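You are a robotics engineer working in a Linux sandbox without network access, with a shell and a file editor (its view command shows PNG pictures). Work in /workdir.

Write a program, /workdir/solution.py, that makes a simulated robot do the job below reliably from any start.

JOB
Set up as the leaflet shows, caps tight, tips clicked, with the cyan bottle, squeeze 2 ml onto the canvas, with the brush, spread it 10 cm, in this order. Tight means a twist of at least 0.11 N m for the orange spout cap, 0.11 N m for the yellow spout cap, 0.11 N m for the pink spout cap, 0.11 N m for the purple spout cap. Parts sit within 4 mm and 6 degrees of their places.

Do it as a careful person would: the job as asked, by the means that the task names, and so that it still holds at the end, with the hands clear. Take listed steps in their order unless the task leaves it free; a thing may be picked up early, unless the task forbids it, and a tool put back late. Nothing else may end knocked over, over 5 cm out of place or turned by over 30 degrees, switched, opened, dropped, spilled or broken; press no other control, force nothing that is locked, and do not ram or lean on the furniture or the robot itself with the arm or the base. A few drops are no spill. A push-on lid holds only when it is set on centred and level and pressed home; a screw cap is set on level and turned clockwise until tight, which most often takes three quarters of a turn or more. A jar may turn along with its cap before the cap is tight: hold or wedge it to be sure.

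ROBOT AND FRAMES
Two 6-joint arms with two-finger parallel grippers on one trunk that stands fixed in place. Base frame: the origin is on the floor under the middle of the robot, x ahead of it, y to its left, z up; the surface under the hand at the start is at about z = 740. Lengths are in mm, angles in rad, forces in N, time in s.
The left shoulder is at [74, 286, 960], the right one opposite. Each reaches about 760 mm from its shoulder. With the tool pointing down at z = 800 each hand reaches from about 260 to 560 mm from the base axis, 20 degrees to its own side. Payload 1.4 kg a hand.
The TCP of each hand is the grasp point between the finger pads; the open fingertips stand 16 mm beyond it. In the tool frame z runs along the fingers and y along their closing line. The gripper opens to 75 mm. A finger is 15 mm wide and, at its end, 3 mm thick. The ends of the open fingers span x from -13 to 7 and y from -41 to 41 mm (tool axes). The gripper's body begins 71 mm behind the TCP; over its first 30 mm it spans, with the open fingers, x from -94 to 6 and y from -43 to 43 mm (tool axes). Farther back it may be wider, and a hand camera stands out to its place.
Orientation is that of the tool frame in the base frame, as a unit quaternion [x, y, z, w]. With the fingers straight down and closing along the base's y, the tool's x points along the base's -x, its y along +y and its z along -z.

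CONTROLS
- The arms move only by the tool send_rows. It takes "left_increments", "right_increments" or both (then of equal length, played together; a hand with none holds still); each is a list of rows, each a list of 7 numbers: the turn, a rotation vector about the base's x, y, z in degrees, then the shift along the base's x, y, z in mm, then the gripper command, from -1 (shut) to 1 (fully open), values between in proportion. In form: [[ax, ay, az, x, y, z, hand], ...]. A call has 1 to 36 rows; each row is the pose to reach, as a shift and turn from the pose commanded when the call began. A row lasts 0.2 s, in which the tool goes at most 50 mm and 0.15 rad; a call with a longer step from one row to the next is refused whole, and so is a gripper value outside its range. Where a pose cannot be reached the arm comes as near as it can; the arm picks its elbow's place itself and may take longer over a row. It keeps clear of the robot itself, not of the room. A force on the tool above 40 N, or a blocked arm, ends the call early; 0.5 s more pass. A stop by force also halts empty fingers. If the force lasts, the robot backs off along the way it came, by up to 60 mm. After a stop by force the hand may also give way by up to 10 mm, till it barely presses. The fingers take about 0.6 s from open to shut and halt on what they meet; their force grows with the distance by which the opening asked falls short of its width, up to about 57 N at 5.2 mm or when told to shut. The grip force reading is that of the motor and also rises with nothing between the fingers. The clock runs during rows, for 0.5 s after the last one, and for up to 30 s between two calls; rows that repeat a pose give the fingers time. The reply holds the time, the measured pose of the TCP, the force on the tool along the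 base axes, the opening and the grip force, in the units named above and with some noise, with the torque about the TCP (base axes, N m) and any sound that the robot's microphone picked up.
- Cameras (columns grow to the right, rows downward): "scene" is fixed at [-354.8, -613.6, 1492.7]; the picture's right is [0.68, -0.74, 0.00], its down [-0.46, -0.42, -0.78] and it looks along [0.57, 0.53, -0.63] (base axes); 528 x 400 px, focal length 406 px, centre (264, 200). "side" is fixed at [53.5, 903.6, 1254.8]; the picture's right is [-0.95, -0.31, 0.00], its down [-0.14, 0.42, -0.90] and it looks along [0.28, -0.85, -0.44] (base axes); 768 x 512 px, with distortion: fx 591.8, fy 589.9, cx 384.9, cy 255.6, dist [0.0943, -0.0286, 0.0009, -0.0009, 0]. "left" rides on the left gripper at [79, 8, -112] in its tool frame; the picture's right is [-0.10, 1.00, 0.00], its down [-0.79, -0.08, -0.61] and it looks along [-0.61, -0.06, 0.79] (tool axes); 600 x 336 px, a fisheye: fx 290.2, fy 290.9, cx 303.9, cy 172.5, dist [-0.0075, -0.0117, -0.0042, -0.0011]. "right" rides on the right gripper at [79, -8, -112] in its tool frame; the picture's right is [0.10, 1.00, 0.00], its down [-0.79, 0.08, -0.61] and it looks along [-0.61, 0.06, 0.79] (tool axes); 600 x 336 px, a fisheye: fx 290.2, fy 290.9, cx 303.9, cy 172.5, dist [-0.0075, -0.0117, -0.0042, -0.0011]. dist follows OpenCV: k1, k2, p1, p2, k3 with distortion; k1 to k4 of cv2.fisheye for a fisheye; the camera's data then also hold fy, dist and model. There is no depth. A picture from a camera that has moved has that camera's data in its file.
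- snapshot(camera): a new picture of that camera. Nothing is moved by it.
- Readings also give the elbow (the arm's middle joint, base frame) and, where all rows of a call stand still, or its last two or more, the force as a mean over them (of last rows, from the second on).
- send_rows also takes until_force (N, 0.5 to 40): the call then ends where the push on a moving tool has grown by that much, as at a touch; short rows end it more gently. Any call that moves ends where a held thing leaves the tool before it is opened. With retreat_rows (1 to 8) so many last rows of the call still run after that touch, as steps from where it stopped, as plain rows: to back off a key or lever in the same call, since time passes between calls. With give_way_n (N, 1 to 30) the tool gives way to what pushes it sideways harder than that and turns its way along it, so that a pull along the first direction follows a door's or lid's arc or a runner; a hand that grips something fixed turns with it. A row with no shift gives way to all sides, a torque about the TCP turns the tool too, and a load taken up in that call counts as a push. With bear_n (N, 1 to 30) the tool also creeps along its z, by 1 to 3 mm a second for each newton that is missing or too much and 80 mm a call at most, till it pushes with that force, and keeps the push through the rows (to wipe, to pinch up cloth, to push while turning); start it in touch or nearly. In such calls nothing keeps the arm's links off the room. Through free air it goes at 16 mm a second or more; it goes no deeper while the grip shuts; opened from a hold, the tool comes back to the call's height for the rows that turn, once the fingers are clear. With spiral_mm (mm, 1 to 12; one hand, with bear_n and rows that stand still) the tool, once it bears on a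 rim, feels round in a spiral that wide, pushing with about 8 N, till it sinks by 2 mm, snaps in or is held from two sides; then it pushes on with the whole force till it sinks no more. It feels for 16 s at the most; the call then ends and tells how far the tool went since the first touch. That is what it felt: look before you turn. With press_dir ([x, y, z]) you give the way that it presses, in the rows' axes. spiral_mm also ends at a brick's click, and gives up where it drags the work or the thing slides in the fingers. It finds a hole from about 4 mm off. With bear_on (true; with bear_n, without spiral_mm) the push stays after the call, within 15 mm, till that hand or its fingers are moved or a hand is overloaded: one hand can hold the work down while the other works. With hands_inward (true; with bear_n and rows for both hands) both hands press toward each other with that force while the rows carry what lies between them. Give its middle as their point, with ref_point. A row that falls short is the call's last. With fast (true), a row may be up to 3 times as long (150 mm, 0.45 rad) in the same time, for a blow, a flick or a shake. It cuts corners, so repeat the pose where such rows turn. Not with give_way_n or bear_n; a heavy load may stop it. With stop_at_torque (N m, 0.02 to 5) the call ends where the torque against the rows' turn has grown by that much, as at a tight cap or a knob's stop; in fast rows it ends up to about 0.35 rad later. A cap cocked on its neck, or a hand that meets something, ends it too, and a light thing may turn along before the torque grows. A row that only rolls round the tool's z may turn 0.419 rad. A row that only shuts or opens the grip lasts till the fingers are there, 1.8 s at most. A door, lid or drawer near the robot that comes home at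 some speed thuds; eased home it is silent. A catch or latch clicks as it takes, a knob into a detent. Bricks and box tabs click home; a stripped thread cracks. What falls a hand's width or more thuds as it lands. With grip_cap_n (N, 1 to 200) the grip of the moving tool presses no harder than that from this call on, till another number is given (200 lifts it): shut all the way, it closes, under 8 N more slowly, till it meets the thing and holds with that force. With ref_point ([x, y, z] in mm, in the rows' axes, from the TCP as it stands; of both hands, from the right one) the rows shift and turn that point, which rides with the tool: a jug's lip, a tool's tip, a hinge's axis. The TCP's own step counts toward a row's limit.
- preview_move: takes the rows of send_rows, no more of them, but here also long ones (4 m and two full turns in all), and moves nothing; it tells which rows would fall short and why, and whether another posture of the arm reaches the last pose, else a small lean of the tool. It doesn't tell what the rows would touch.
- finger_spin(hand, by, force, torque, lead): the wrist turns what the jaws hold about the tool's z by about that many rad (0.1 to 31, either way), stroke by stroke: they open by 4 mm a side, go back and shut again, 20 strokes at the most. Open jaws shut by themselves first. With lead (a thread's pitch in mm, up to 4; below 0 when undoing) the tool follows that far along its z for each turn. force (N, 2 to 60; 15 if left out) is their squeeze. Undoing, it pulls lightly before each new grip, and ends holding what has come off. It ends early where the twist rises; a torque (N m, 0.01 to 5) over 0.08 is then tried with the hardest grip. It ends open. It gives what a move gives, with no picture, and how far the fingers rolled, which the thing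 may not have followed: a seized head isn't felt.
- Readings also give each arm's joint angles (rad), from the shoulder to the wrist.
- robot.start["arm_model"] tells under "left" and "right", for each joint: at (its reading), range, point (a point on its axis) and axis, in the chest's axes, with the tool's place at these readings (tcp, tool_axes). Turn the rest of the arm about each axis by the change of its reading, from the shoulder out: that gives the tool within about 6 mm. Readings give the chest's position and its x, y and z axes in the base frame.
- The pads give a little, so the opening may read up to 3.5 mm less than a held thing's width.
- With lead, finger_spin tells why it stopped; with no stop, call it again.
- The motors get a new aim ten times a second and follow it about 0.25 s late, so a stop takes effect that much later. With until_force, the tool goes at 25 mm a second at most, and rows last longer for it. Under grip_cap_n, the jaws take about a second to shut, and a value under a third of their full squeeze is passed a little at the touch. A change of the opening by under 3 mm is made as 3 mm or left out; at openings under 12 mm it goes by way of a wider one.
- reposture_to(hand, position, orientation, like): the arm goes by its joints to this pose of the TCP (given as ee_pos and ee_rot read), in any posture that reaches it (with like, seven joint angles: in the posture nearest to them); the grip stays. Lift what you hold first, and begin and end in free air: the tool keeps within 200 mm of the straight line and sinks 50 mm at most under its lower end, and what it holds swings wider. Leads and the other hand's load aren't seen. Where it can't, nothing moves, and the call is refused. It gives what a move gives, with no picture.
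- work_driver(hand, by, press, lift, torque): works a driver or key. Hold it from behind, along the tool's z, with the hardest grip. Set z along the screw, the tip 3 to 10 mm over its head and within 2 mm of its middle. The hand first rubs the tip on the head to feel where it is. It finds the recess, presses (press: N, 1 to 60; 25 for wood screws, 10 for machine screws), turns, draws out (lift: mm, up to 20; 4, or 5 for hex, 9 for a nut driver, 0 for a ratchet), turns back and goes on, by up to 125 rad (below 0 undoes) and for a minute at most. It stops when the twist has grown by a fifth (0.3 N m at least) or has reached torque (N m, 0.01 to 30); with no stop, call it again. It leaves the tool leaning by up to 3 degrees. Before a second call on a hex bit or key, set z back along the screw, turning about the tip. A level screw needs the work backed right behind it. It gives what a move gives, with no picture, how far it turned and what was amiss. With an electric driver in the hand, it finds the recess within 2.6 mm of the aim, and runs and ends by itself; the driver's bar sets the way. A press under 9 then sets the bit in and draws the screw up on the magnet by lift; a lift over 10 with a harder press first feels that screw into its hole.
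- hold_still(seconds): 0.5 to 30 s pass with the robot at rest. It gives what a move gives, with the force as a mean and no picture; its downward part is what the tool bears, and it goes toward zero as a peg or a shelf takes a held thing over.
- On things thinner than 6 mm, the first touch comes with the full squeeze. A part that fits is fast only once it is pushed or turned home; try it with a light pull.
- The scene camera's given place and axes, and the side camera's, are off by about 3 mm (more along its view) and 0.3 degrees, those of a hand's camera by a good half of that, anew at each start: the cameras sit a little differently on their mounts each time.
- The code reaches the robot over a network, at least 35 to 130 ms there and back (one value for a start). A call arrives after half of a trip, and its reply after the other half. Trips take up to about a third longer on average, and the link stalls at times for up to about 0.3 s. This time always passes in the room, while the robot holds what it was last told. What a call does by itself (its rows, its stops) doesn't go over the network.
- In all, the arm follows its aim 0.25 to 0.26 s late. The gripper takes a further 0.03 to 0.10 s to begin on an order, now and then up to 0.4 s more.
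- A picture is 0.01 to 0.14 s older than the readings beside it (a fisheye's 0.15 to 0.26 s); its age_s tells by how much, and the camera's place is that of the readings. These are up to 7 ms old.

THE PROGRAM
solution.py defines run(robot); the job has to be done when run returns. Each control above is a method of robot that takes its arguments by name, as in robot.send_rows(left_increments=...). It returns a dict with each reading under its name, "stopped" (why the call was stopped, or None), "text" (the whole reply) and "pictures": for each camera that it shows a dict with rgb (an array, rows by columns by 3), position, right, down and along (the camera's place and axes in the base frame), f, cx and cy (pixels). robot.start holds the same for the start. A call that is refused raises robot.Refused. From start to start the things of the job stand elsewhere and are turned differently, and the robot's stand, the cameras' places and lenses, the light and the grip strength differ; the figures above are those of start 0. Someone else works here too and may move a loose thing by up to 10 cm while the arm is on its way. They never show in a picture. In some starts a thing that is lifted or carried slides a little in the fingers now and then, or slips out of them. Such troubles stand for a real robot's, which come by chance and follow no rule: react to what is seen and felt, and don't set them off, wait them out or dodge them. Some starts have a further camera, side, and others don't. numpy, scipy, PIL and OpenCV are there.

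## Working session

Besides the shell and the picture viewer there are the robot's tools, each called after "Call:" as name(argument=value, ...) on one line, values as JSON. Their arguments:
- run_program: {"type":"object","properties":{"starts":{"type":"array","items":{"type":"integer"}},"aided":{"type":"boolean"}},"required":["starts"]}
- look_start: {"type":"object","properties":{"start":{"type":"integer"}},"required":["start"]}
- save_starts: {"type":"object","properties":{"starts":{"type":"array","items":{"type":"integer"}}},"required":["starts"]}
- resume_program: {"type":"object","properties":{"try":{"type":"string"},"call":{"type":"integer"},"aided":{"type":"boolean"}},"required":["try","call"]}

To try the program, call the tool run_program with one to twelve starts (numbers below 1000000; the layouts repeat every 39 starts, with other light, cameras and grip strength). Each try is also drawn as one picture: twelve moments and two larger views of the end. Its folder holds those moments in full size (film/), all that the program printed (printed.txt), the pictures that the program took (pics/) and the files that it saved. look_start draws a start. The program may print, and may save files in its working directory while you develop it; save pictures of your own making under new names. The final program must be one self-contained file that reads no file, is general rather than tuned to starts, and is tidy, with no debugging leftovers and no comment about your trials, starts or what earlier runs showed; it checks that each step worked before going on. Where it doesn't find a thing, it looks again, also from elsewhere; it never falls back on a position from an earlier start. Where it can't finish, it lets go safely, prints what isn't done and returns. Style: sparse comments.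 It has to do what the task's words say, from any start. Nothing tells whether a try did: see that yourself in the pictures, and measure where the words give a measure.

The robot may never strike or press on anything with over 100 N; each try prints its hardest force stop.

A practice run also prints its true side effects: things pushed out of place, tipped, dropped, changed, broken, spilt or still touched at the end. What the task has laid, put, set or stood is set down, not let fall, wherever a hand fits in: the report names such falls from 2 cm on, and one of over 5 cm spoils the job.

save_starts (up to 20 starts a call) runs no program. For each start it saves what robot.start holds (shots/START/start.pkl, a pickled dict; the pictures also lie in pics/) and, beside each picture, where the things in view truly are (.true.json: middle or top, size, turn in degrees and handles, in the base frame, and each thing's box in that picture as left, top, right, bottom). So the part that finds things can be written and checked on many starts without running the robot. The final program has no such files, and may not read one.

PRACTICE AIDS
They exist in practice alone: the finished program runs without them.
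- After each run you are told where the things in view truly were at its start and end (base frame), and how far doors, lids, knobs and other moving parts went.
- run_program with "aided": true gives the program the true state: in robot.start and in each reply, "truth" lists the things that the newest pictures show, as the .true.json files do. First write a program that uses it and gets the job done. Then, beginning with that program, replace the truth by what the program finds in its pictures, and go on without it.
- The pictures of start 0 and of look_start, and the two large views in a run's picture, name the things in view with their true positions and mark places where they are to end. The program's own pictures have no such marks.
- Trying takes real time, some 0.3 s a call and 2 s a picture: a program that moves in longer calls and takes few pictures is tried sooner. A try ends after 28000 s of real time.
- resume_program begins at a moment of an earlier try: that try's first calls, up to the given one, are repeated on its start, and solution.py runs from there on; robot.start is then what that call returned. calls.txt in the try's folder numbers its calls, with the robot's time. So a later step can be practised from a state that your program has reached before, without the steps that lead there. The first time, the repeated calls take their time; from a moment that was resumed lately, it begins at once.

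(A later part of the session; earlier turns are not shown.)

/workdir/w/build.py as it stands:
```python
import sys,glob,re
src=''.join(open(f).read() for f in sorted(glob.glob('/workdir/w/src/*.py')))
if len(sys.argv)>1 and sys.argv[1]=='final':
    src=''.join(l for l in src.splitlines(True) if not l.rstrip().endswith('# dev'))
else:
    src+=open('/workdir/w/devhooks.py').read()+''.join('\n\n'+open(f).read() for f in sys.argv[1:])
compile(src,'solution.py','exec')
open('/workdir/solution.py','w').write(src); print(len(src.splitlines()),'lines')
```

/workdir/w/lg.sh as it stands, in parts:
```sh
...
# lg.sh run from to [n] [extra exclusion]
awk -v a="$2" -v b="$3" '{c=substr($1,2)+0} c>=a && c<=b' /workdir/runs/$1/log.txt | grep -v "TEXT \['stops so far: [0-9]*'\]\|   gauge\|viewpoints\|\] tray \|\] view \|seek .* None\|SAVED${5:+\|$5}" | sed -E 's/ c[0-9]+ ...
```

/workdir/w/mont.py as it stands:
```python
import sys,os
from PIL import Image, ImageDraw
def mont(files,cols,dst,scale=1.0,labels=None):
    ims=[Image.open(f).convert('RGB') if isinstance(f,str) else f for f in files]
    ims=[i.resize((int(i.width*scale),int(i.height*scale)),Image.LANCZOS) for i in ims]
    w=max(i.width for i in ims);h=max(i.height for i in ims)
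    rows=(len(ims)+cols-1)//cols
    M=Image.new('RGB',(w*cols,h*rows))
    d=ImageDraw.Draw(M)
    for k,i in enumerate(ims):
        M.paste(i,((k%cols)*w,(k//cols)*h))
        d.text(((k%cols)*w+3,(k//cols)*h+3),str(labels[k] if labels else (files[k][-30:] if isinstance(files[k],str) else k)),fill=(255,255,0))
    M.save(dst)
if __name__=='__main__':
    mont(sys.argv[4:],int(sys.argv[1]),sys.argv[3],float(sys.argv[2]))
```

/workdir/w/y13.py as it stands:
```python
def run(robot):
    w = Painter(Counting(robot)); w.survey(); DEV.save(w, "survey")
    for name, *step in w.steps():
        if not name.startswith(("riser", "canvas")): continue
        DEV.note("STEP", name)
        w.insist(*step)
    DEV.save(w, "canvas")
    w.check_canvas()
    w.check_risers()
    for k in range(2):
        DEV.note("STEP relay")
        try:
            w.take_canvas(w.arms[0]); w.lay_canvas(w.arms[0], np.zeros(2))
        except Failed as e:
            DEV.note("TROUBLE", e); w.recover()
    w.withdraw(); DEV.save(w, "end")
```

```bash
cd /workdir/runs; for d in 0[34]*_start75 0[34]*_start36 0[34]*_start114; do [ -f $d/log.txt ] || continue; echo == $d; grep -E "canvas hold|PLACED canvas|touched|TROUBLE|gripped|canvas miss" $d/log.txt | sed -E 's/ +/ /g' | cut -c1-120 | head -24; done; for s in 144 145 146 147 148 149 150 151 152 153 154 155; do echo -n "$s:$(tail -1 042_start$s/calls.txt | cut -d' ' -f1-2) "; done
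```

```text
== 037_start75
[105 t242 c43] canvas hold [-60. 16.] 30.00 1.00 24.00 20.00 38.41
[110 t258 c43] gripped [-12.02 -5.27 -25.74 -2.26 5.28 -0.28]
[120 t284 c45] canvas miss [ 2.83 0.62 -1.97 -0.02 -0.01 0.42]
[123 t288 c45] canvas miss [-1.58 2.09 -1.58 0.54 0.68 -0.06]
[126 t291 c46] canvas miss [-0.44 -0.77 0.82 -0.04 -0.02 -0.3 ]
[127 t294 c46] touched [ 0.7 -0.54 -0.75 0.03 -0.21 -0.14]
[132 t300 c46] PLACED canvas [14.64 -2.38 0. 0. 0. -4.39] [423.74 143.07]
[132 t300 c47] canvas hold [-16. 122.] -65.00 -1.00 10.00 5.00 18.69
[139 t324 c47] gripped [ -0.04 2. -10.39 3.39 0.28 -0.2 ]
[147 t341 c49] canvas miss [ 0.94 -0.62 -2.26 0.88 -0.12 0.28]
[148 t344 c49] touched [ 0.21 -0.06 -0.61 0.5 -0.4 0.1 ]
[153 t349 c49] PLACED canvas [-12.27 20.87 0. 0. 0. 0.92] [423.97 143.03]
[153 t349 c50] canvas hold [ 8. 122.] -50.00 -1.00 5.00 5.00 12.25
[158 t367 c50] gripped [-0.02 -0.64 -2.23 0.39 -0.67 -0.14]
[165 t375 c51] canvas miss [-0.65 0.37 -0.9 0.08 -0.53 0.27]
[166 t378 c51] touched [ 0.85 -0.19 0.22 0.43 -0.91 -0.15]
[171 t384 c51] PLACED canvas [-0.3 -7.28 0. 0. 0. 0.43] [424.01 143.01]
[171 t384 c52] canvas hold [ 0. 122.] -55.00 -1.00 5.00 3.00 12.48
[176 t397 c52] gripped [ 0.29 0. -2.46 0.46 -0.37 0.09]
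[183 t405 c54] canvas miss [ 0.32 0.46 -0.56 -0.01 -0.8 0.29]
[184 t408 c54] touched [ 0.44 -0.07 -0.02 0.23 -0.22 -0.06]
[189 t414 c54] PLACED canvas [-0.13 -2.87 0. 0. 0. 0.22] [424.03 143. ]
[198 t447 c57] TROUBLE Failed the orange bottle slipped from the fingers
[233 t532 c63] TROUBLE Failed the yellow bottle slipped from the fingers
144:750 1867.4 145:694 1715.8 146:644 1637.3 147:717 1807.8 148:622 1561.9 149:652 1678.5 150:628 1512.9 151:574 1509.4 152:579 1446.4 153:645 1590.4 154:654 1668.5 155:666 1686.5 
```

```bash
cd /workdir/w; python build.py y13.py
```

```text
2608 lines
```

Call:
run_program(starts=[144,66,75,153,55,39,73,60,51,61])

```text
start 144: the program ran to its end; ended at 482 s after 219 calls; force stops 0; side effects: none; picture: runs/043_start144/film.png
truly, at the start (base frame, mm): stool riser middle [242.0, 339.0, 770.0], turned -110.0 degrees; stool riser middle [332.0, 322.0, 770.0], turned 160.0 degrees; stool riser middle [317.0, 472.0, 770.0], turned -5.0 degrees; stool riser middle [231.0, 251.0, 770.0], turned 59.0 degrees; canvas middle [460.0, 435.0, 799.0], turned -90.0 degrees; short orange bottle middle [522.0, -158.0, 795.0], turned 114.0 degrees; short yellow bottle middle [299.0, -178.0, 795.0], turned -172.0 degrees; short pink bottle middle [412.0, -134.0, 795.0], turned 34.0 degrees; short purple bottle middle [292.0, -282.0, 795.0], turned -169.0 degrees; small drip cup middle [412.0, -371.0, 770.0], turned -30.0 degrees; orange spout cap middle [237.0, -103.0, 760.0], turned 12.0 degrees; orange spout tip middle [348.0, -144.0, 749.0], turned 78.0 degrees; yellow spout cap middle [611.0, -261.0, 760.0], turned -22.0 degrees; yellow spout tip middle [343.0, -397.0, 749.0], turned 64.0 degrees; pink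 spout cap middle [235.0, -204.0, 760.0], turned -108.0 degrees; pink spout tip middle [209.0, -345.0, 749.0], turned -157.0 degrees
truly, at the end (base frame, mm): stool riser middle [337.0, -5.0, 784.0], turned -90.0 degrees; stool riser middle [420.0, -4.0, 784.0], turned -180.0 degrees; stool riser middle [421.0, 204.0, 784.0], turned 0.0 degrees; stool riser middle [336.0, 205.0, 784.0], turned 90.0 degrees; canvas middle [379.0, 100.0, 823.0], turned -89.0 degrees; short orange bottle middle [522.0, -158.0, 795.0], turned 114.0 degrees; short yellow bottle middle [299.0, -178.0, 795.0], turned -172.0 degrees; short pink bottle middle [412.0, -134.0, 795.0], turned 34.0 degrees; short purple bottle middle [292.0, -282.0, 795.0], turned -169.0 degrees; small drip cup middle [412.0, -371.0, 770.0], turned -30.0 degrees; orange spout cap middle [237.0, -103.0, 760.0], turned 12.0 degrees; orange spout tip middle [348.0, -144.0, 749.0], turned 78.0 degrees; yellow spout cap middle [611.0, -261.0, 760.0], turned -22.0 degrees; yellow spout tip middle [343.0, -397.0, 749.0], turned 64.0 degrees; pink spout cap middle [235.0, -204.0, 760.0], turned -108.0 degrees; pink spout tip middle [209.0, -345.0, 749.0], turned -157.0 degrees

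start 66: the program ran to its end; ended at 671 s after 305 calls; force stops 0; side effects: none; picture: runs/043_start66/film.png
truly, at the start (base frame, mm): stool riser middle [242.0, 339.0, 770.0], turned -110.0 degrees; stool riser middle [332.0, 322.0, 770.0], turned 160.0 degrees; stool riser middle [317.0, 472.0, 770.0], turned -5.0 degrees; stool riser middle [231.0, 251.0, 770.0], turned 59.0 degrees; canvas middle [460.0, 435.0, 799.0], turned -90.0 degrees; short orange bottle middle [522.0, -158.0, 795.0], turned 114.0 degrees; short yellow bottle middle [299.0, -178.0, 795.0], turned -172.0 degrees; short pink bottle middle [412.0, -134.0, 795.0], turned 34.0 degrees; short purple bottle middle [292.0, -282.0, 795.0], turned -169.0 degrees; small drip cup middle [412.0, -371.0, 770.0], turned -30.0 degrees; orange spout cap middle [237.0, -103.0, 760.0], turned 12.0 degrees; orange spout tip middle [348.0, -144.0, 749.0], turned 78.0 degrees; yellow spout cap middle [611.0, -261.0, 760.0], turned -22.0 degrees; yellow spout tip middle [343.0, -397.0, 749.0], turned 64.0 degrees; pink spout cap middle [235.0, -204.0, 760.0], turned -108.0 degrees; pink spout tip middle [209.0, -345.0, 749.0], turned -157.0 degrees
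truly, at the end (base frame, mm): stool riser middle [337.0, -4.0, 784.0], turned -90.0 degrees; stool riser middle [421.0, -4.0, 784.0], turned 180.0 degrees; stool riser middle [420.0, 204.0, 784.0], turned 0.0 degrees; stool riser middle [336.0, 204.0, 784.0], turned 0.0 degrees; canvas middle [378.0, 101.0, 823.0], turned -90.0 degrees; short orange bottle middle [522.0, -158.0, 795.0], turned 114.0 degrees; short yellow bottle middle [299.0, -178.0, 795.0], turned -172.0 degrees; short pink bottle middle [412.0, -134.0, 795.0], turned 34.0 degrees; short purple bottle middle [292.0, -282.0, 795.0], turned -169.0 degrees; small drip cup middle [412.0, -371.0, 770.0], turned -30.0 degrees; orange spout cap middle [237.0, -103.0, 760.0], turned 12.0 degrees; orange spout tip middle [348.0, -144.0, 749.0], turned 78.0 degrees; yellow spout cap middle [611.0, -261.0, 760.0], turned -22.0 degrees; yellow spout tip middle [343.0, -397.0, 749.0], turned 64.0 degrees; pink spout cap middle [235.0, -204.0, 760.0], turned -108.0 degrees; pink spout tip middle [209.0, -345.0, 749.0], turned -157.0 degrees

start 75: the program ran to its end; ended at 406 s after 176 calls; force stops 0; side effects: none; picture: runs/043_start75/film.png
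truly, at the start (base frame, mm): stool riser middle [310.0, 369.0, 770.0], turned 15.0 degrees; stool riser middle [279.0, 288.0, 770.0], turned 96.0 degrees; stool riser middle [292.0, 468.0, 770.0], turned 114.0 degrees; stool riser middle [329.0, 577.0, 770.0], turned 71.0 degrees; canvas middle [510.0, 485.0, 799.0], turned -90.0 degrees; short orange bottle middle [625.0, -273.0, 795.0], turned 49.0 degrees; short yellow bottle middle [283.0, -233.0, 795.0], turned 162.0 degrees; short pink bottle middle [289.0, -373.0, 795.0], turned -118.0 degrees; short purple bottle middle [377.0, -254.0, 795.0], turned -103.0 degrees; small drip cup middle [585.0, -375.0, 770.0], turned -113.0 degrees; orange spout cap middle [451.0, -114.0, 760.0], turned -82.0 degrees; orange spout tip middle [337.0, -86.0, 749.0], turned 18.0 degrees; yellow spout cap middle [391.0, -151.0, 760.0], turned 145.0 degrees; yellow spout tip middle [290.0, -156.0, 749.0], turned 20.0 degrees; pink spout cap middle [659.0, -102.0, 760.0], turned -30.0 degrees; pink spout tip middle [532.0, -81.0, 749.0], turned 143.0 degrees
truly, at the end (base frame, mm): stool riser middle [386.0, 45.0, 784.0], turned 0.0 degrees; stool riser middle [386.0, 255.0, 784.0], turned 90.0 degrees; stool riser middle [471.0, 255.0, 784.0], turned 90.0 degrees; stool riser middle [469.0, 45.0, 784.0], turned -1.0 degrees; canvas middle [428.0, 150.0, 823.0], turned -90.0 degrees; short orange bottle middle [625.0, -273.0, 795.0], turned 49.0 degrees; short yellow bottle middle [283.0, -233.0, 795.0], turned 162.0 degrees; short pink bottle middle [289.0, -373.0, 795.0], turned -118.0 degrees; short purple bottle middle [377.0, -254.0, 795.0], turned -103.0 degrees; small drip cup middle [585.0, -375.0, 770.0],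 turned -113.0 degrees; orange spout cap middle [451.0, -114.0, 760.0], turned -82.0 degrees; orange spout tip middle [337.0, -86.0, 749.0], turned 18.0 degrees; yellow spout cap middle [391.0, -151.0, 760.0], turned 145.0 degrees; yellow spout tip middle [290.0, -156.0, 749.0], turned 20.0 degrees; pink spout cap middle [659.0, -102.0, 760.0], turned -30.0 degrees; pink spout tip middle [532.0, -81.0, 749.0], turned 143.0 degrees

start 153: the program ran to its end; ended at 456 s after 203 calls; force stops 0; side effects: none; picture: runs/043_start153/film.png
truly, at the start (base frame, mm): stool riser middle [310.0, 369.0, 770.0], turned 15.0 degrees; stool riser middle [279.0, 288.0, 770.0], turned 96.0 degrees; stool riser middle [292.0, 468.0, 770.0], turned 114.0 degrees; stool riser middle [329.0, 577.0, 770.0], turned 71.0 degrees; canvas middle [510.0, 485.0, 799.0], turned -90.0 degrees; short orange bottle middle [625.0, -273.0, 795.0], turned 49.0 degrees; short yellow bottle middle [283.0, -233.0, 795.0], turned 162.0 degrees; short pink bottle middle [289.0, -373.0, 795.0], turned -118.0 degrees; short purple bottle middle [377.0, -254.0, 795.0], turned -103.0 degrees; small drip cup middle [585.0, -375.0, 770.0], turned -113.0 degrees; orange spout cap middle [451.0, -114.0, 760.0], turned -82.0 degrees; orange spout tip middle [337.0, -86.0, 749.0], turned 18.0 degrees; yellow spout cap middle [391.0, -151.0, 760.0], turned 145.0 degrees; yellow spout tip middle [290.0, -156.0, 749.0], turned 20.0 degrees; pink spout cap middle [659.0, -102.0, 760.0], turned -30.0 degrees; pink spout tip middle [532.0, -81.0, 749.0], turned 143.0 degrees
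truly, at the end (base frame, mm): stool riser middle [387.0, 45.0, 784.0], turned 0.0 degrees; stool riser middle [386.0, 256.0, 784.0], turned 90.0 degrees; stool riser middle [471.0, 255.0, 784.0], turned 90.0 degrees; stool riser middle [470.0, 45.0, 784.0], turned 0.0 degrees; canvas middle [429.0, 150.0, 823.0], turned -90.0 degrees; short orange bottle middle [625.0, -273.0, 795.0], turned 49.0 degrees; short yellow bottle middle [283.0, -233.0, 795.0], turned 162.0 degrees; short pink bottle middle [289.0, -373.0, 795.0], turned -118.0 degrees; short purple bottle middle [377.0, -254.0, 795.0], turned -103.0 degrees; small drip cup middle [585.0, -375.0, 770.0], turned -113.0 degrees; orange spout cap middle [451.0, -114.0, 760.0], turned -82.0 degrees; orange spout tip middle [337.0, -86.0, 749.0], turned 18.0 degrees; yellow spout cap middle [391.0, -151.0, 760.0], turned 145.0 degrees; yellow spout tip middle [290.0, -156.0, 749.0], turned 20.0 degrees; pink spout cap middle [659.0, -102.0, 760.0], turned -30.0 degrees; pink spout tip middle [532.0, -81.0, 749.0], turned 143.0 degrees

start 55: the program ran to its end; ended at 476 s after 208 calls; force stops 0; side effects: none; picture: runs/043_start55/film.png
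truly, at the start (base frame, mm): stool riser middle [290.0, 304.0, 770.0], turned -69.0 degrees; stool riser middle [282.0, 228.0, 770.0], turned 123.0 degrees; stool riser middle [307.0, 425.0, 770.0], turned -116.0 degrees; stool riser middle [326.0, 560.0, 770.0], turned -13.0 degrees; canvas middle [510.0, 435.0, 799.0], turned -90.0 degrees; short orange bottle middle [410.0, -331.0, 795.0], turned 28.0 degrees; short yellow bottle middle [618.0, -369.0, 795.0], turned 142.0 degrees; short pink bottle middle [282.0, -329.0, 795.0], turned -41.0 degrees; short purple bottle middle [368.0, -251.0, 795.0], turned 177.0 degrees; small drip cup middle [435.0, -205.0, 770.0], turned 7.0 degrees; orange spout cap middle [280.0, -97.0, 760.0], turned -176.0 degrees; orange spout tip middle [485.0, -141.0, 749.0], turned 165.0 degrees; yellow spout cap middle [300.0, -242.0, 760.0], turned -137.0 degrees; yellow spout tip middle [455.0, -138.0, 749.0], turned -86.0 degrees; pink spout cap middle [397.0, -138.0, 760.0], turned -47.0 degrees; pink spout tip middle [289.0, -139.0, 749.0], turned -135.0 degrees
truly, at the end (base frame, mm): stool riser middle [386.0, 205.0, 784.0], turned -90.0 degrees; stool riser middle [387.0, -5.0, 784.0], turned 180.0 degrees; stool riser middle [470.0, 204.0, 784.0], turned 179.0 degrees; stool riser middle [469.0, -4.0, 784.0], turned -90.0 degrees; canvas middle [428.0, 99.0, 823.0], turned -89.0 degrees; short orange bottle middle [410.0, -331.0, 795.0], turned 28.0 degrees; short yellow bottle middle [618.0, -369.0, 795.0], turned 142.0 degrees; short pink bottle middle [282.0, -329.0, 795.0], turned -41.0 degrees; short purple bottle middle [368.0, -251.0, 795.0], turned 177.0 degrees; small drip cup middle [435.0, -205.0,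 770.0], turned 7.0 degrees; orange spout cap middle [280.0, -97.0, 760.0], turned -176.0 degrees; orange spout tip middle [485.0, -141.0, 749.0], turned 165.0 degrees; yellow spout cap middle [300.0, -242.0, 760.0], turned -137.0 degrees; yellow spout tip middle [455.0, -138.0, 749.0], turned -86.0 degrees; pink spout cap middle [397.0, -138.0, 760.0], turned -47.0 degrees; pink spout tip middle [289.0, -139.0, 749.0], turned -135.0 degrees

start 39: the program ran to its end; ended at 442 s after 204 calls; force stops 0; side effects: none; picture: runs/043_start39/film.png
truly, at the start (base frame, mm): stool riser middle [231.0, 431.0, 770.0], turned -58.0 degrees; stool riser middle [282.0, 268.0, 770.0], turned -108.0 degrees; stool riser middle [311.0, 349.0, 770.0], turned 72.0 degrees; stool riser middle [321.0, 455.0, 770.0], turned 154.0 degrees; canvas middle [460.0, 335.0, 799.0], turned -90.0 degrees; short orange bottle middle [313.0, -545.0, 795.0], turned -40.0 degrees; short yellow bottle middle [398.0, -519.0, 795.0], turned -51.0 degrees; short pink bottle middle [431.0, -245.0, 795.0], turned 34.0 degrees; short purple bottle middle [326.0, -455.0, 795.0], turned -96.0 degrees; small drip cup middle [424.0, -338.0, 770.0], turned 16.0 degrees; orange spout cap middle [219.0, -121.0, 760.0], turned 81.0 degrees; orange spout tip middle [492.0, -219.0, 749.0], turned 100.0 degrees; yellow spout cap middle [542.0, -370.0, 760.0], turned 168.0 degrees; yellow spout tip middle [536.0, -257.0, 749.0], turned 67.0 degrees; pink spout cap middle [241.0, -281.0, 760.0], turned 160.0 degrees; pink spout tip middle [220.0, -212.0, 749.0], turned -64.0 degrees
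truly, at the end (base frame, mm): stool riser middle [336.0, 104.0, 784.0], turned -90.0 degrees; stool riser middle [420.0, -104.0, 784.0], turned -180.0 degrees; stool riser middle [421.0, 106.0, 784.0], turned 90.0 degrees; stool riser middle [336.0, -104.0, 784.0], turned 0.0 degrees; canvas middle [378.0, 1.0, 823.0], turned -90.0 degrees; short orange bottle middle [313.0, -545.0, 795.0], turned -40.0 degrees; short yellow bottle middle [398.0, -519.0, 795.0], turned -51.0 degrees; short pink bottle middle [431.0, -245.0, 795.0], turned 34.0 degrees; short purple bottle middle [326.0, -455.0, 795.0], turned -96.0 degrees; small drip cup middle [424.0, -338.0, 770.0], turned 16.0 degrees; orange spout cap middle [219.0, -121.0, 760.0], turned 81.0 degrees; orange spout tip middle [492.0, -219.0, 749.0], turned 100.0 degrees; yellow spout cap middle [542.0, -370.0, 760.0], turned 168.0 degrees; yellow spout tip middle [536.0, -257.0, 749.0], turned 67.0 degrees; pink spout cap middle [241.0, -281.0, 760.0], turned 160.0 degrees; pink spout tip middle [220.0, -212.0, 749.0], turned -64.0 degrees

start 73: the program ran to its end; ended at 442 s after 203 calls; force stops 0; side effects: none; picture: runs/043_start73/film.png
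truly, at the start (base frame, mm): stool riser middle [447.0, 297.0, 770.0], turned -156.0 degrees; stool riser middle [339.0, 330.0, 770.0], turned -113.0 degrees; stool riser middle [356.0, 494.0, 770.0], turned -55.0 degrees; stool riser middle [333.0, 209.0, 770.0], turned -169.0 degrees; canvas middle [560.0, 385.0, 799.0], turned -90.0 degrees; short orange bottle middle [381.0, -198.0, 795.0], turned -19.0 degrees; short yellow bottle middle [462.0, -188.0, 795.0], turned 77.0 degrees; short pink bottle middle [470.0, -260.0, 795.0], turned -4.0 degrees; short purple bottle middle [471.0, -502.0, 795.0], turned -10.0 degrees; small drip cup middle [379.0, -295.0, 770.0], turned -161.0 degrees; orange spout cap middle [591.0, -459.0, 760.0], turned 37.0 degrees; orange spout tip middle [519.0, -161.0, 749.0], turned 31.0 degrees; yellow spout cap middle [306.0, -235.0, 760.0], turned 180.0 degrees; yellow spout tip middle [526.0, -261.0, 749.0], turned 117.0 degrees; pink spout cap middle [463.0, -324.0, 760.0], turned -65.0 degrees; pink spout tip middle [377.0, -378.0, 749.0], turned -167.0 degrees
truly, at the end (base frame, mm): stool riser middle [437.0, -55.0, 784.0], turned 180.0 degrees; stool riser middle [521.0, 154.0, 784.0], turned -90.0 degrees; stool riser middle [521.0, -54.0, 784.0], turned -90.0 degrees; stool riser middle [437.0, 155.0, 784.0], turned -180.0 degrees; canvas middle [478.0, 50.0, 823.0], turned -90.0 degrees; short orange bottle middle [381.0, -198.0, 795.0], turned -19.0 degrees; short yellow bottle middle [462.0, -188.0, 795.0], turned 77.0 degrees; short pink bottle middle [470.0, -260.0, 795.0], turned -4.0 degrees; short purple bottle middle [471.0, -502.0, 795.0], turned -10.0 degrees; small drip cup middle [379.0, -295.0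, 770.0], turned -161.0 degrees; orange spout cap middle [591.0, -459.0, 760.0], turned 37.0 degrees; orange spout tip middle [519.0, -161.0, 749.0], turned 31.0 degrees; yellow spout cap middle [306.0, -235.0, 760.0], turned 180.0 degrees; yellow spout tip middle [526.0, -261.0, 749.0], turned 117.0 degrees; pink spout cap middle [463.0, -324.0, 760.0], turned -65.0 degrees; pink spout tip middle [377.0, -378.0, 749.0], turned -167.0 degrees

start 60: the program ran to its end; ended at 401 s after 182 calls; force stops 0; side effects: none; picture: runs/043_start60/film.png
truly, at the start (base frame, mm): stool riser middle [335.0, 444.0, 770.0], turned 109.0 degrees; stool riser middle [284.0, 303.0, 770.0], turned 49.0 degrees; stool riser middle [289.0, 590.0, 770.0], turned 1.0 degrees; stool riser middle [330.0, 520.0, 770.0], turned -155.0 degrees; canvas middle [510.0, 435.0, 799.0], turned -90.0 degrees; short orange bottle middle [334.0, -437.0, 795.0], turned 127.0 degrees; short yellow bottle middle [322.0, -195.0, 795.0], turned -92.0 degrees; short pink bottle middle [316.0, -358.0, 795.0], turned 7.0 degrees; short purple bottle middle [415.0, -382.0, 795.0], turned -19.0 degrees; small drip cup middle [431.0, -165.0, 770.0], turned -179.0 degrees; orange spout cap middle [577.0, -259.0, 760.0], turned 46.0 degrees; orange spout tip middle [270.0, -228.0, 749.0], turned 122.0 degrees; yellow spout cap middle [322.0, -271.0, 760.0], turned 52.0 degrees; yellow spout tip middle [598.0, -135.0, 749.0], turned -107.0 degrees; pink spout cap middle [384.0, -297.0, 760.0], turned -104.0 degrees; pink spout tip middle [371.0, -108.0, 749.0], turned 14.0 degrees
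truly, at the end (base frame, mm): stool riser middle [471.0, 205.0, 784.0], turned 90.0 degrees; stool riser middle [386.0, 206.0, 784.0], turned 90.0 degrees; stool riser middle [387.0, -6.0, 784.0], turned -90.0 degrees; stool riser middle [470.0, -5.0, 784.0], turned 180.0 degrees; canvas middle [428.0, 100.0, 823.0], turned -90.0 degrees; short orange bottle middle [334.0, -437.0, 795.0], turned 127.0 degrees; short yellow bottle middle [322.0, -195.0, 795.0], turned -92.0 degrees; short pink bottle middle [316.0, -358.0, 795.0], turned 7.0 degrees; short purple bottle middle [415.0, -382.0, 795.0], turned -19.0 degrees; small drip cup middle [431.0, -165.0, 770.0], turned -179.0 degrees; orange spout cap middle [577.0, -259.0, 760.0], turned 46.0 degrees; orange spout tip middle [270.0, -228.0, 749.0], turned 122.0 degrees; yellow spout cap middle [322.0, -271.0, 760.0], turned 52.0 degrees; yellow spout tip middle [598.0, -135.0, 749.0], turned -107.0 degrees; pink spout cap middle [384.0, -297.0, 760.0], turned -104.0 degrees; pink spout tip middle [371.0, -108.0, 749.0], turned 14.0 degrees

start 51: the program ran to its end; ended at 434 s after 189 calls; force stops 0; side effects: none; picture: runs/043_start51/film.png
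truly, at the start (base frame, mm): stool riser middle [508.0, 576.0, 770.0], turned 81.0 degrees; stool riser middle [423.0, 316.0, 770.0], turned -101.0 degrees; stool riser middle [354.0, 406.0, 770.0], turned -152.0 degrees; stool riser middle [331.0, 327.0, 770.0], turned -45.0 degrees; canvas middle [560.0, 385.0, 799.0], turned -90.0 degrees; short orange bottle middle [328.0, -452.0, 795.0], turned -174.0 degrees; short yellow bottle middle [635.0, -348.0, 795.0], turned 130.0 degrees; short pink bottle middle [322.0, -294.0, 795.0], turned -99.0 degrees; short purple bottle middle [470.0, -408.0, 795.0], turned 163.0 degrees; small drip cup middle [665.0, -489.0, 770.0], turned -66.0 degrees; orange spout cap middle [407.0, -440.0, 760.0], turned -8.0 degrees; orange spout tip middle [513.0, -160.0, 749.0], turned 52.0 degrees; yellow spout cap middle [332.0, -165.0, 760.0], turned -45.0 degrees; yellow spout tip middle [370.0, 43.0, 749.0], turned 56.0 degrees; pink spout cap middle [318.0, -98.0, 760.0], turned -67.0 degrees; pink spout tip middle [664.0, -254.0, 749.0], turned 1.0 degrees
truly, at the end (base frame, mm): stool riser middle [437.0, 155.0, 784.0], turned 90.0 degrees; stool riser middle [521.0, -54.0, 784.0], turned -91.0 degrees; stool riser middle [520.0, 154.0, 784.0], turned 180.0 degrees; stool riser middle [437.0, -56.0, 784.0], turned -90.0 degrees; canvas middle [477.0, 50.0, 823.0], turned -89.0 degrees; short orange bottle middle [328.0, -452.0, 795.0], turned -174.0 degrees; short yellow bottle middle [635.0, -348.0, 795.0], turned 130.0 degrees; short pink bottle middle [322.0, -294.0, 795.0], turned -99.0 degrees; short purple bottle middle [470.0, -408.0, 795.0], turned 163.0 degrees; small drip cup middle [665.0, -489.0, 770.0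], turned -66.0 degrees; orange spout cap middle [407.0, -440.0, 760.0], turned -8.0 degrees; orange spout tip middle [513.0, -160.0, 749.0], turned 52.0 degrees; yellow spout cap middle [332.0, -165.0, 760.0], turned -45.0 degrees; yellow spout tip middle [370.0, 43.0, 749.0], turned 56.0 degrees; pink spout cap middle [318.0, -98.0, 760.0], turned -67.0 degrees; pink spout tip middle [664.0, -254.0, 749.0], turned 1.0 degrees

start 61: the program ran to its end; ended at 427 s after 195 calls; force stops 0; side effects: none; picture: runs/043_start61/film.png
truly, at the start (base frame, mm): stool riser middle [279.0, 304.0, 770.0], turned -178.0 degrees; stool riser middle [263.0, 471.0, 770.0], turned -74.0 degrees; stool riser middle [239.0, 229.0, 770.0], turned -153.0 degrees; stool riser middle [348.0, 394.0, 770.0], turned -144.0 degrees; canvas middle [460.0, 385.0, 799.0], turned -90.0 degrees; short orange bottle middle [227.0, -448.0, 795.0], turned 11.0 degrees; short yellow bottle middle [247.0, -234.0, 795.0], turned -153.0 degrees; short pink bottle middle [321.0, -198.0, 795.0], turned -170.0 degrees; short purple bottle middle [337.0, -356.0, 795.0], turned -99.0 degrees; small drip cup middle [453.0, -391.0, 770.0], turned 66.0 degrees; orange spout cap middle [581.0, -202.0, 760.0], turned 23.0 degrees; orange spout tip middle [187.0, -12.0, 749.0], turned -165.0 degrees; yellow spout cap middle [463.0, -279.0, 760.0], turned 146.0 degrees; yellow spout tip middle [375.0, -225.0, 749.0], turned -65.0 degrees; pink spout cap middle [337.0, -438.0, 760.0], turned 87.0 degrees; pink spout tip middle [489.0, -198.0, 749.0], turned 161.0 degrees
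truly, at the end (base frame, mm): stool riser middle [419.0, 156.0, 784.0], turned -180.0 degrees; stool riser middle [337.0, -54.0, 784.0], turned -90.0 degrees; stool riser middle [335.0, 155.0, 784.0], turned 180.0 degrees; stool riser middle [420.0, -54.0, 784.0], turned -180.0 degrees; canvas middle [378.0, 50.0, 823.0], turned -89.0 degrees; short orange bottle middle [227.0, -448.0, 795.0], turned 11.0 degrees; short yellow bottle middle [247.0, -234.0, 795.0], turned -153.0 degrees; short pink bottle middle [321.0, -198.0, 795.0], turned -170.0 degrees; short purple bottle middle [337.0, -356.0, 795.0], turned -99.0 degrees; small drip cup middle [453.0, -391.0, 770.0], turned 66.0 degrees; orange spout cap middle [581.0, -202.0, 760.0], turned 23.0 degrees; orange spout tip middle [187.0, -12.0, 749.0], turned -165.0 degrees; yellow spout cap middle [463.0, -279.0, 760.0], turned 146.0 degrees; yellow spout tip middle [375.0, -225.0, 749.0], turned -65.0 degrees; pink spout cap middle [337.0, -438.0, 760.0], turned 87.0 degrees; pink spout tip middle [489.0, -198.0, 749.0], turned 161.0 degrees
```

```bash
cd /workdir/runs; for d in 043_*; do echo == $d; grep -E "canvas hold|PLACED canvas|TROUBLE|STEP relay|RISER" $d/log.txt | sed -E 's/^\[[^]]*\] //; s/np.float64//g; s/array//g; s/(\.[0-9]{2})[0-9]+/\1/g; s/\.00//g; s/ +/ /g; s/ 0\. 0\. 0\.//; s/\] \[[0-9. -]*\]$/]/; s/canvas hold/H/; s/PLACED canvas/->/; s/RISER CHECK \[[^]]*\]/ R/' | awk '{printf "%s%s", ($1=="->"||$1=="R")?" ":"\n", $0} END{print ""}' | cut -c1-330; done
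```

```text
== 043_start144

H [ 8. 122.] -40 -1 16 20 35.54 -> [-1.86 3.53 2.51]
H [ 0. 122.] -65 -1 5 5 13.47 -> [ 1.36 -0.44 0.7 ] -> [1.65 1.01 0.81]  R ('right', True, ([-124.47, -213.72, 140.14]), ((0.47), (64.0)))
RISER ALARM  R ('left', True, ([-19.29, 212.43, 115.61]), ((0.59), (75.0)))  R ('right', True, ([ 27.29, -224.58, 151.98]), ((0.60), (69.0)))  R ('left', True, ([-35.4 , 234.43, 148.13]), ((0.60), (70.0)))
STEP relay
H [ -8. 122.] -65 -1 5 5 11.96 -> [-2.52 -0.46 -0.23]
STEP relay
H [ -8. 122.] -65 -1 5 5 11.68 -> [0.3 0.24 0.75]
== 043_start153

H [-60. 16.] 30 1 24 20 38.39 -> [0.05 4.25 0.82]
H [ 8. 122.] -50 -1 5 5 13.74 -> [-0.33 -0.08 -0.08] -> [-0.03 1.36 0.16]  R ('left', True, ([-112.13, -190.93, 93.23]), ((0.34), (72.0)))
RISER ALARM  R ('left', True, ([-138.4 , 137.28, 145.78]), ((0.61), (58.0)))  R ('left', False, ([-134.34, 165.49, 119.98]), ((0.47), (64.0)))  R ('left', False, ([-210.92, 171.93, 143.01]), ((0.52), (60.0)))
STEP relay
H [ 8. 122.] -50 -1 5 5 13.08 -> [-1.67 -0.54 0.62]
STEP relay
H [ 0. 122.] -55 -1 5 3 12.70 -> [ 0. -0.68 0.31]
== 043_start39

H [ 8. 122.] -50 -1 13 20 28.14 -> [-0.57 3.94 1.71]
H [ 0. 122.] -75 -1 10 10 16.27 -> [-0.57 1.86 0.39] -> [-0.55 1.78 0.36]  R ('right', True, ([ -57.97, -255.83, 136.61]), ((0.66), (71.0)))  R ('left', True, ([-143.04, 113.83, 147.21]), ((0.62), (56.0)))  R ('right', True, ([ 72.99, -180.15, 124.72]), ((0.51), (71.0)))  R ('left', True, ([-111.43, 156.75, 169.51]), ((0.59), (6
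STEP relay
H [ 0. 122.] -75 -1 10 10 16.41 -> [-0.66 0.68 0.19]
STEP relay
H [ 0. 122.] -75 -1 10 10 16.40 -> [-0.33 1.24 -0.27]
== 043_start51

H [-60. -32.] 30 1 16 10 22.50 -> [ 0.72 0.04 -0.31] -> [ 0.63 0.75 -0.4 ]  R ('right', True, ([-188.12, -173.18, 122.25]), ((0.28), (65.0)))
RISER ALARM  R ('left', True, ([-185.26, 195.81, 129.9 ]), ((0.51), (63.0)))
RISER ALARM  R ('right', True, ([-179.6 , -120.78, 116.58]), ((0.51), (65.0)))  R ('left', True, ([-131.71, 259.3 , 146.81]), ((0.65), (66.0)))
STEP relay
H [ -8. 122.] -65 -1 5 5 10.04 -> [-0.19 -0.44 0.53]
STEP relay
H [ 0. 122.] -65 -1 5 5 10.19 -> [-1.44 -0.18 0.45]
== 043_start55

H [ 8. 122.] -35 -1 10 20 28.37 -> [10.27 -1.71 6.82]  R ('left', True, ([-172.48, -88.89, 97.82]), ((0.33), (51.0)))
RISER ALARM  R ('left', True, ([-77.47, 225.76, 143.98]), ((0.63), (65.0)))  R ('left', False, ([-124.62, 201.26, 114.75]), ((0.52), (76.0)))  R ('left', True, ([-205.46, 156.82, 128.37]), ((0.40), (61.0)))
H [ 8. 122.] -55 -1 13 7 17.54 -> [-1.08 -1.63 0.58] -> [-1.49 -0.77 0.76]  R ('left', True, ([-171.91, -89.62, 97.25]), ((0.44), (50.0)))
RISER ALARM  R ('left', True, ([-77.45, 226.89, 143.48]), ((0.70), (66.0)))  R ('left', False, ([-95.22, 265.16, 114.49]), ((0.58), (53.0)))  R ('left', True, ([-131.63, 220.79, 119.93]), ((0.62), (70.0)))
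STEP relay
H [ 0. 122.] -55 -1 10 7 15.87 -> [-1.01 -1.15 0.65]
STEP relay
H [ 0. 122.] -55 -1 10 7 15.83 -> [-0.3 -1.2 0.81]
== 043_start60

H [ 0. 122.] -35 -1 5 16 23.61 -> [-0.73 2.55 1.7 ] -> [-1.01 3.5 1.82]  R ('right', True, ([ -95.09, -225.59, 135.87]), ((0.58), (70.0)))  R ('left', True, ([-99.73, 255.23, 110.24]), ((0.71), (67.0)))  R ('right', True, ([ 20.04, -234.33, 139.9 ]), ((0.61), (73.0)))  R ('left', True, ([-143.71, 236.46, 118.68]), ((0.51), (69.0
STEP relay
H [ 0. 122.] -60 -1 5 5 10.92 -> [-0.18 -0.18 0.76]
STEP relay
H [ 0. 122.] -60 -1 5 5 10.33 -> [-0.35 0.75 0.4 ]
== 043_start61

H [ 0. 122.] -45 -1 16 20 30.95 -> [ 0.42 -0.31 1.68] -> [0.21 0.1 1.98]  R ('right', True, ([ -68.49, -236.88, 162.67]), ((0.65), (63.0)))  R ('left', True, ([-51.34, 210.22, 129.49]), ((0.57), (70.0)))  R ('right', True, ([-114.39, -256.22, 157.04]), ((0.68), (66.0)))  R ('left', True, ([-107.36, 240.36, 132.19]), ((0.65), (70
STEP relay
H [ 0. 122.] -65 -1 10 7 15 -> [-0.71 1.08 0.62]
STEP relay
H [ 0. 122.] -80 -1 10 10 17.79 -> [-0.05 -0.39 0.62]
== 043_start66

TROUBLE Failed('the riser has been moved')
TROUBLE Failed('the riser does not go into its place')
H [ 8. 122.] -40 -1 16 20 35.98 -> [ 0.86 -2.16 2.22] -> [ 0.42 -2.29 2.5 ]  R ('right', True, ([-127.56, -197.25, 156.38]), ((0.37), (62.0)))
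RISER ALARM  R ('left', True, ([-95.99, 218.66, 156.7 ]), ((0.67), (61.0)))  R ('right', True, ([-191.77, -90. , 144.32]), ((0.65), (66.0)))  R ('left', True, ([-57.78, 229.51, 169.57]), ((0.67), (69.0)))
STEP relay
H [ -8. 122.] -65 -1 7 5 12.51 -> [-0.43 -0.22 0.4 ]
STEP relay
H [ -8. 122.] -65 -1 5 5 11.93 -> [-1. 1.49 0.33]
== 043_start73

H [ 8. 122.] -35 -1 0 16 22.98 -> [ 0.72 -0.47 1.3 ] -> [ 0.07 -0.09 1.44]  R ('right', True, ([ -47.67, -259.67, 154.8 ]), ((0.64), (69.0)))  R ('left', False, ([-154.22, 257.02, 143.12]), ((0.60), (61.0)))  R ('right', True, ([ -53.46, -274.45, 170.28]), ((0.57), (67.0)))  R ('left', True, ([-54.91, 215.49, 126.87]), ((0.61), 
STEP relay
H [ 0. 122.] -65 -1 5 5 10.35 -> [ 0.5 -0.4 0.4]
STEP relay
H [ 0. 122.] -65 -1 5 5 9.99 -> [-0.5 -0.96 0.39]
== 043_start75

H [-60. -48.] 35 1 20 16 38.34 -> [-1.63 -0.52 0.19] -> [-1.83 0.23 0.23]  R ('left', True, ([-110.44, -190.59, 91.73]), ((0.31), (75.0)))
RISER ALARM  R ('left', True, ([-137.18, 138.52, 148.31]), ((0.67), (59.0)))  R ('left', False, ([-133.69, 166.34, 117.2 ]), ((0.56), (64.0)))  R ('left', True, ([-141.23, 184.03, 124.24]), ((0.35), (71.0)))
RISER ALARM
STEP relay
H [ 8. 122.] -50 -1 5 5 13.91 -> [ 0.45 -0.09 0.71]
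STEP relay
H [ 0. 122.] -55 -1 5 3 12.37 -> [-0.7 -0.05 0.27]
```

```bash
cd /workdir/runs; f() { grep -B12 "RISER CHECK" $1/log.txt | grep -E " view [0-9]+|RISER CHECK" | grep -B1 "RISER CHECK" | grep " view" | sed -E 's/.* view ([0-9]+).*/\1/' | sed -n "$2p"; }; L=""; for p in "043_start51 1" "043_start51 2" "043_start75 1" "043_start75 4" "043_start66 1" "043_start144 4"; do set -- $p; n=$(f $1 $2); L="$L $1/v/$(printf %03d $n).jpg"; done; echo $L; python ../w/mont.py 2 0.9 /tmp/m.png $L; grep -n "TROUBLE" -B14 043_start66/log.txt | grep -v "sent\|gauge\|tray" | cut -c1-170 | head -30; grep -c entered 043_start66/log.txt; grep entered 043_start66/log.txt | cut -c1-100
```

```text
043_start51/v/054.jpg 043_start51/v/055.jpg 043_start75/v/050.jpg 043_start75/v/053.jpg 043_start66/v/103.jpg 043_start144/v/070.jpg
144-[47 t109 c54] orange tip (array([ 336.53, -145.96,  740.14]), np.float64(1.7439589844588933e-06))
145-[47 t109 c54] yellow tip (array([ 332.6 , -399.38,  740.08]), np.float64(-9.112270274014512e-06))
146-[47 t109 c54] pink tip (array([ 199.43, -348.19,  740.12]), np.float64(-1.661455072797266e-07))
147-[47 t109 c54] purple tip (array([ 177.78, -125.12,  739.98]), np.float64(-4.371996094918321e-06))
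148-[47 t109 c54] left [ 0.77  0.14  1.04  3.2  -3.5  -2.72  0.    0.04  0.    0.27  0.85  0.    0.11  0.02  0.    0.    0.04  0.01  6.09  2.84 -2.43  0.18 -0.9   0.   -0
149-[47 t109 c54] right [ 0.07 -0.09  0.3   0.91 -0.09  1.48  0.    0.05  0.    0.27  0.59 -0.    0.12  0.02  0.01  0.    0.03 -0.   -5.   -3.22 -3.52  0.04 -0.63  0.    
150-[47 t109 c54] SAVED survey call 47
151-[47 t109 c54] STEP riser 1
152-[47 t109 c54] plan riser 0.64 left direct 16.00
156-[49 t114 c55] refit riser -0.04 103.00 [0. 0. 0. 0. 0. 0.] [1.5 1.5]
157-[49 t114 c55] refit riser 0.92 102.00 [ 4.75 50.44 -0.35 -0.03  0.06  5.82] [0.45 0.33]
158:[49 t114 c55] TROUBLE Failed('the riser has been moved')
--
495-[170 t386 c73] measured riser (np.float64(0.6877956744786855), np.float64(148.0)) [320.58 205.15 766.27] lean 5.03 
496-[170 t386 c73] lined up [-0.84  0.47 -0.18]
498-[171 t393 c73] entered 7 [0.07 0.04 5.31]
504-[174 t395 c74]   slid? riser 1.00 0.81 0.00 
508-[174 t395 c74] measured riser (np.float64(0.6755392794706383), np.float64(147.0)) [321.62 203.09 763.76] lean 0.54 
509:[174 t395 c74] TROUBLE Failed('the riser does not go into its place')
14
[66 t159 c57] entered 0 [ 0.26 -0.29  0.37]
[85 t202 c60] entered 0 [ 0.82 -0.75  5.92]
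[90 t215 c60] entered 1 [0.57 0.06 0.29]
[110 t260 c63] entered 0 [ 0.72 -0.03 -0.03]
[130 t301 c65] entered 0 [ 0.11 -0.65  5.47]
[135 t314 c66] entered 1 [-0.06 -0.05  5.67]
[142 t327 c67] entered 2 [-0.04 -0.69  5.58]
[147 t340 c68] entered 3 [-1.   -0.9   5.43]
[154 t354 c70] entered 4 [0.01 0.49 5.42]
[159 t367 c71] entered 5 [-0.11 -0.86  5.42]
[166 t380 c72] entered 6 [-0.32 -0.19  5.64]
[171 t393 c73] entered 7 [0.07 0.04 5.31]
[204 t461 c77] entered 0 [1.7  0.53 4.43]
[209 t473 c78] entered 1 [ 0.32 -0.07 -0.82]
```

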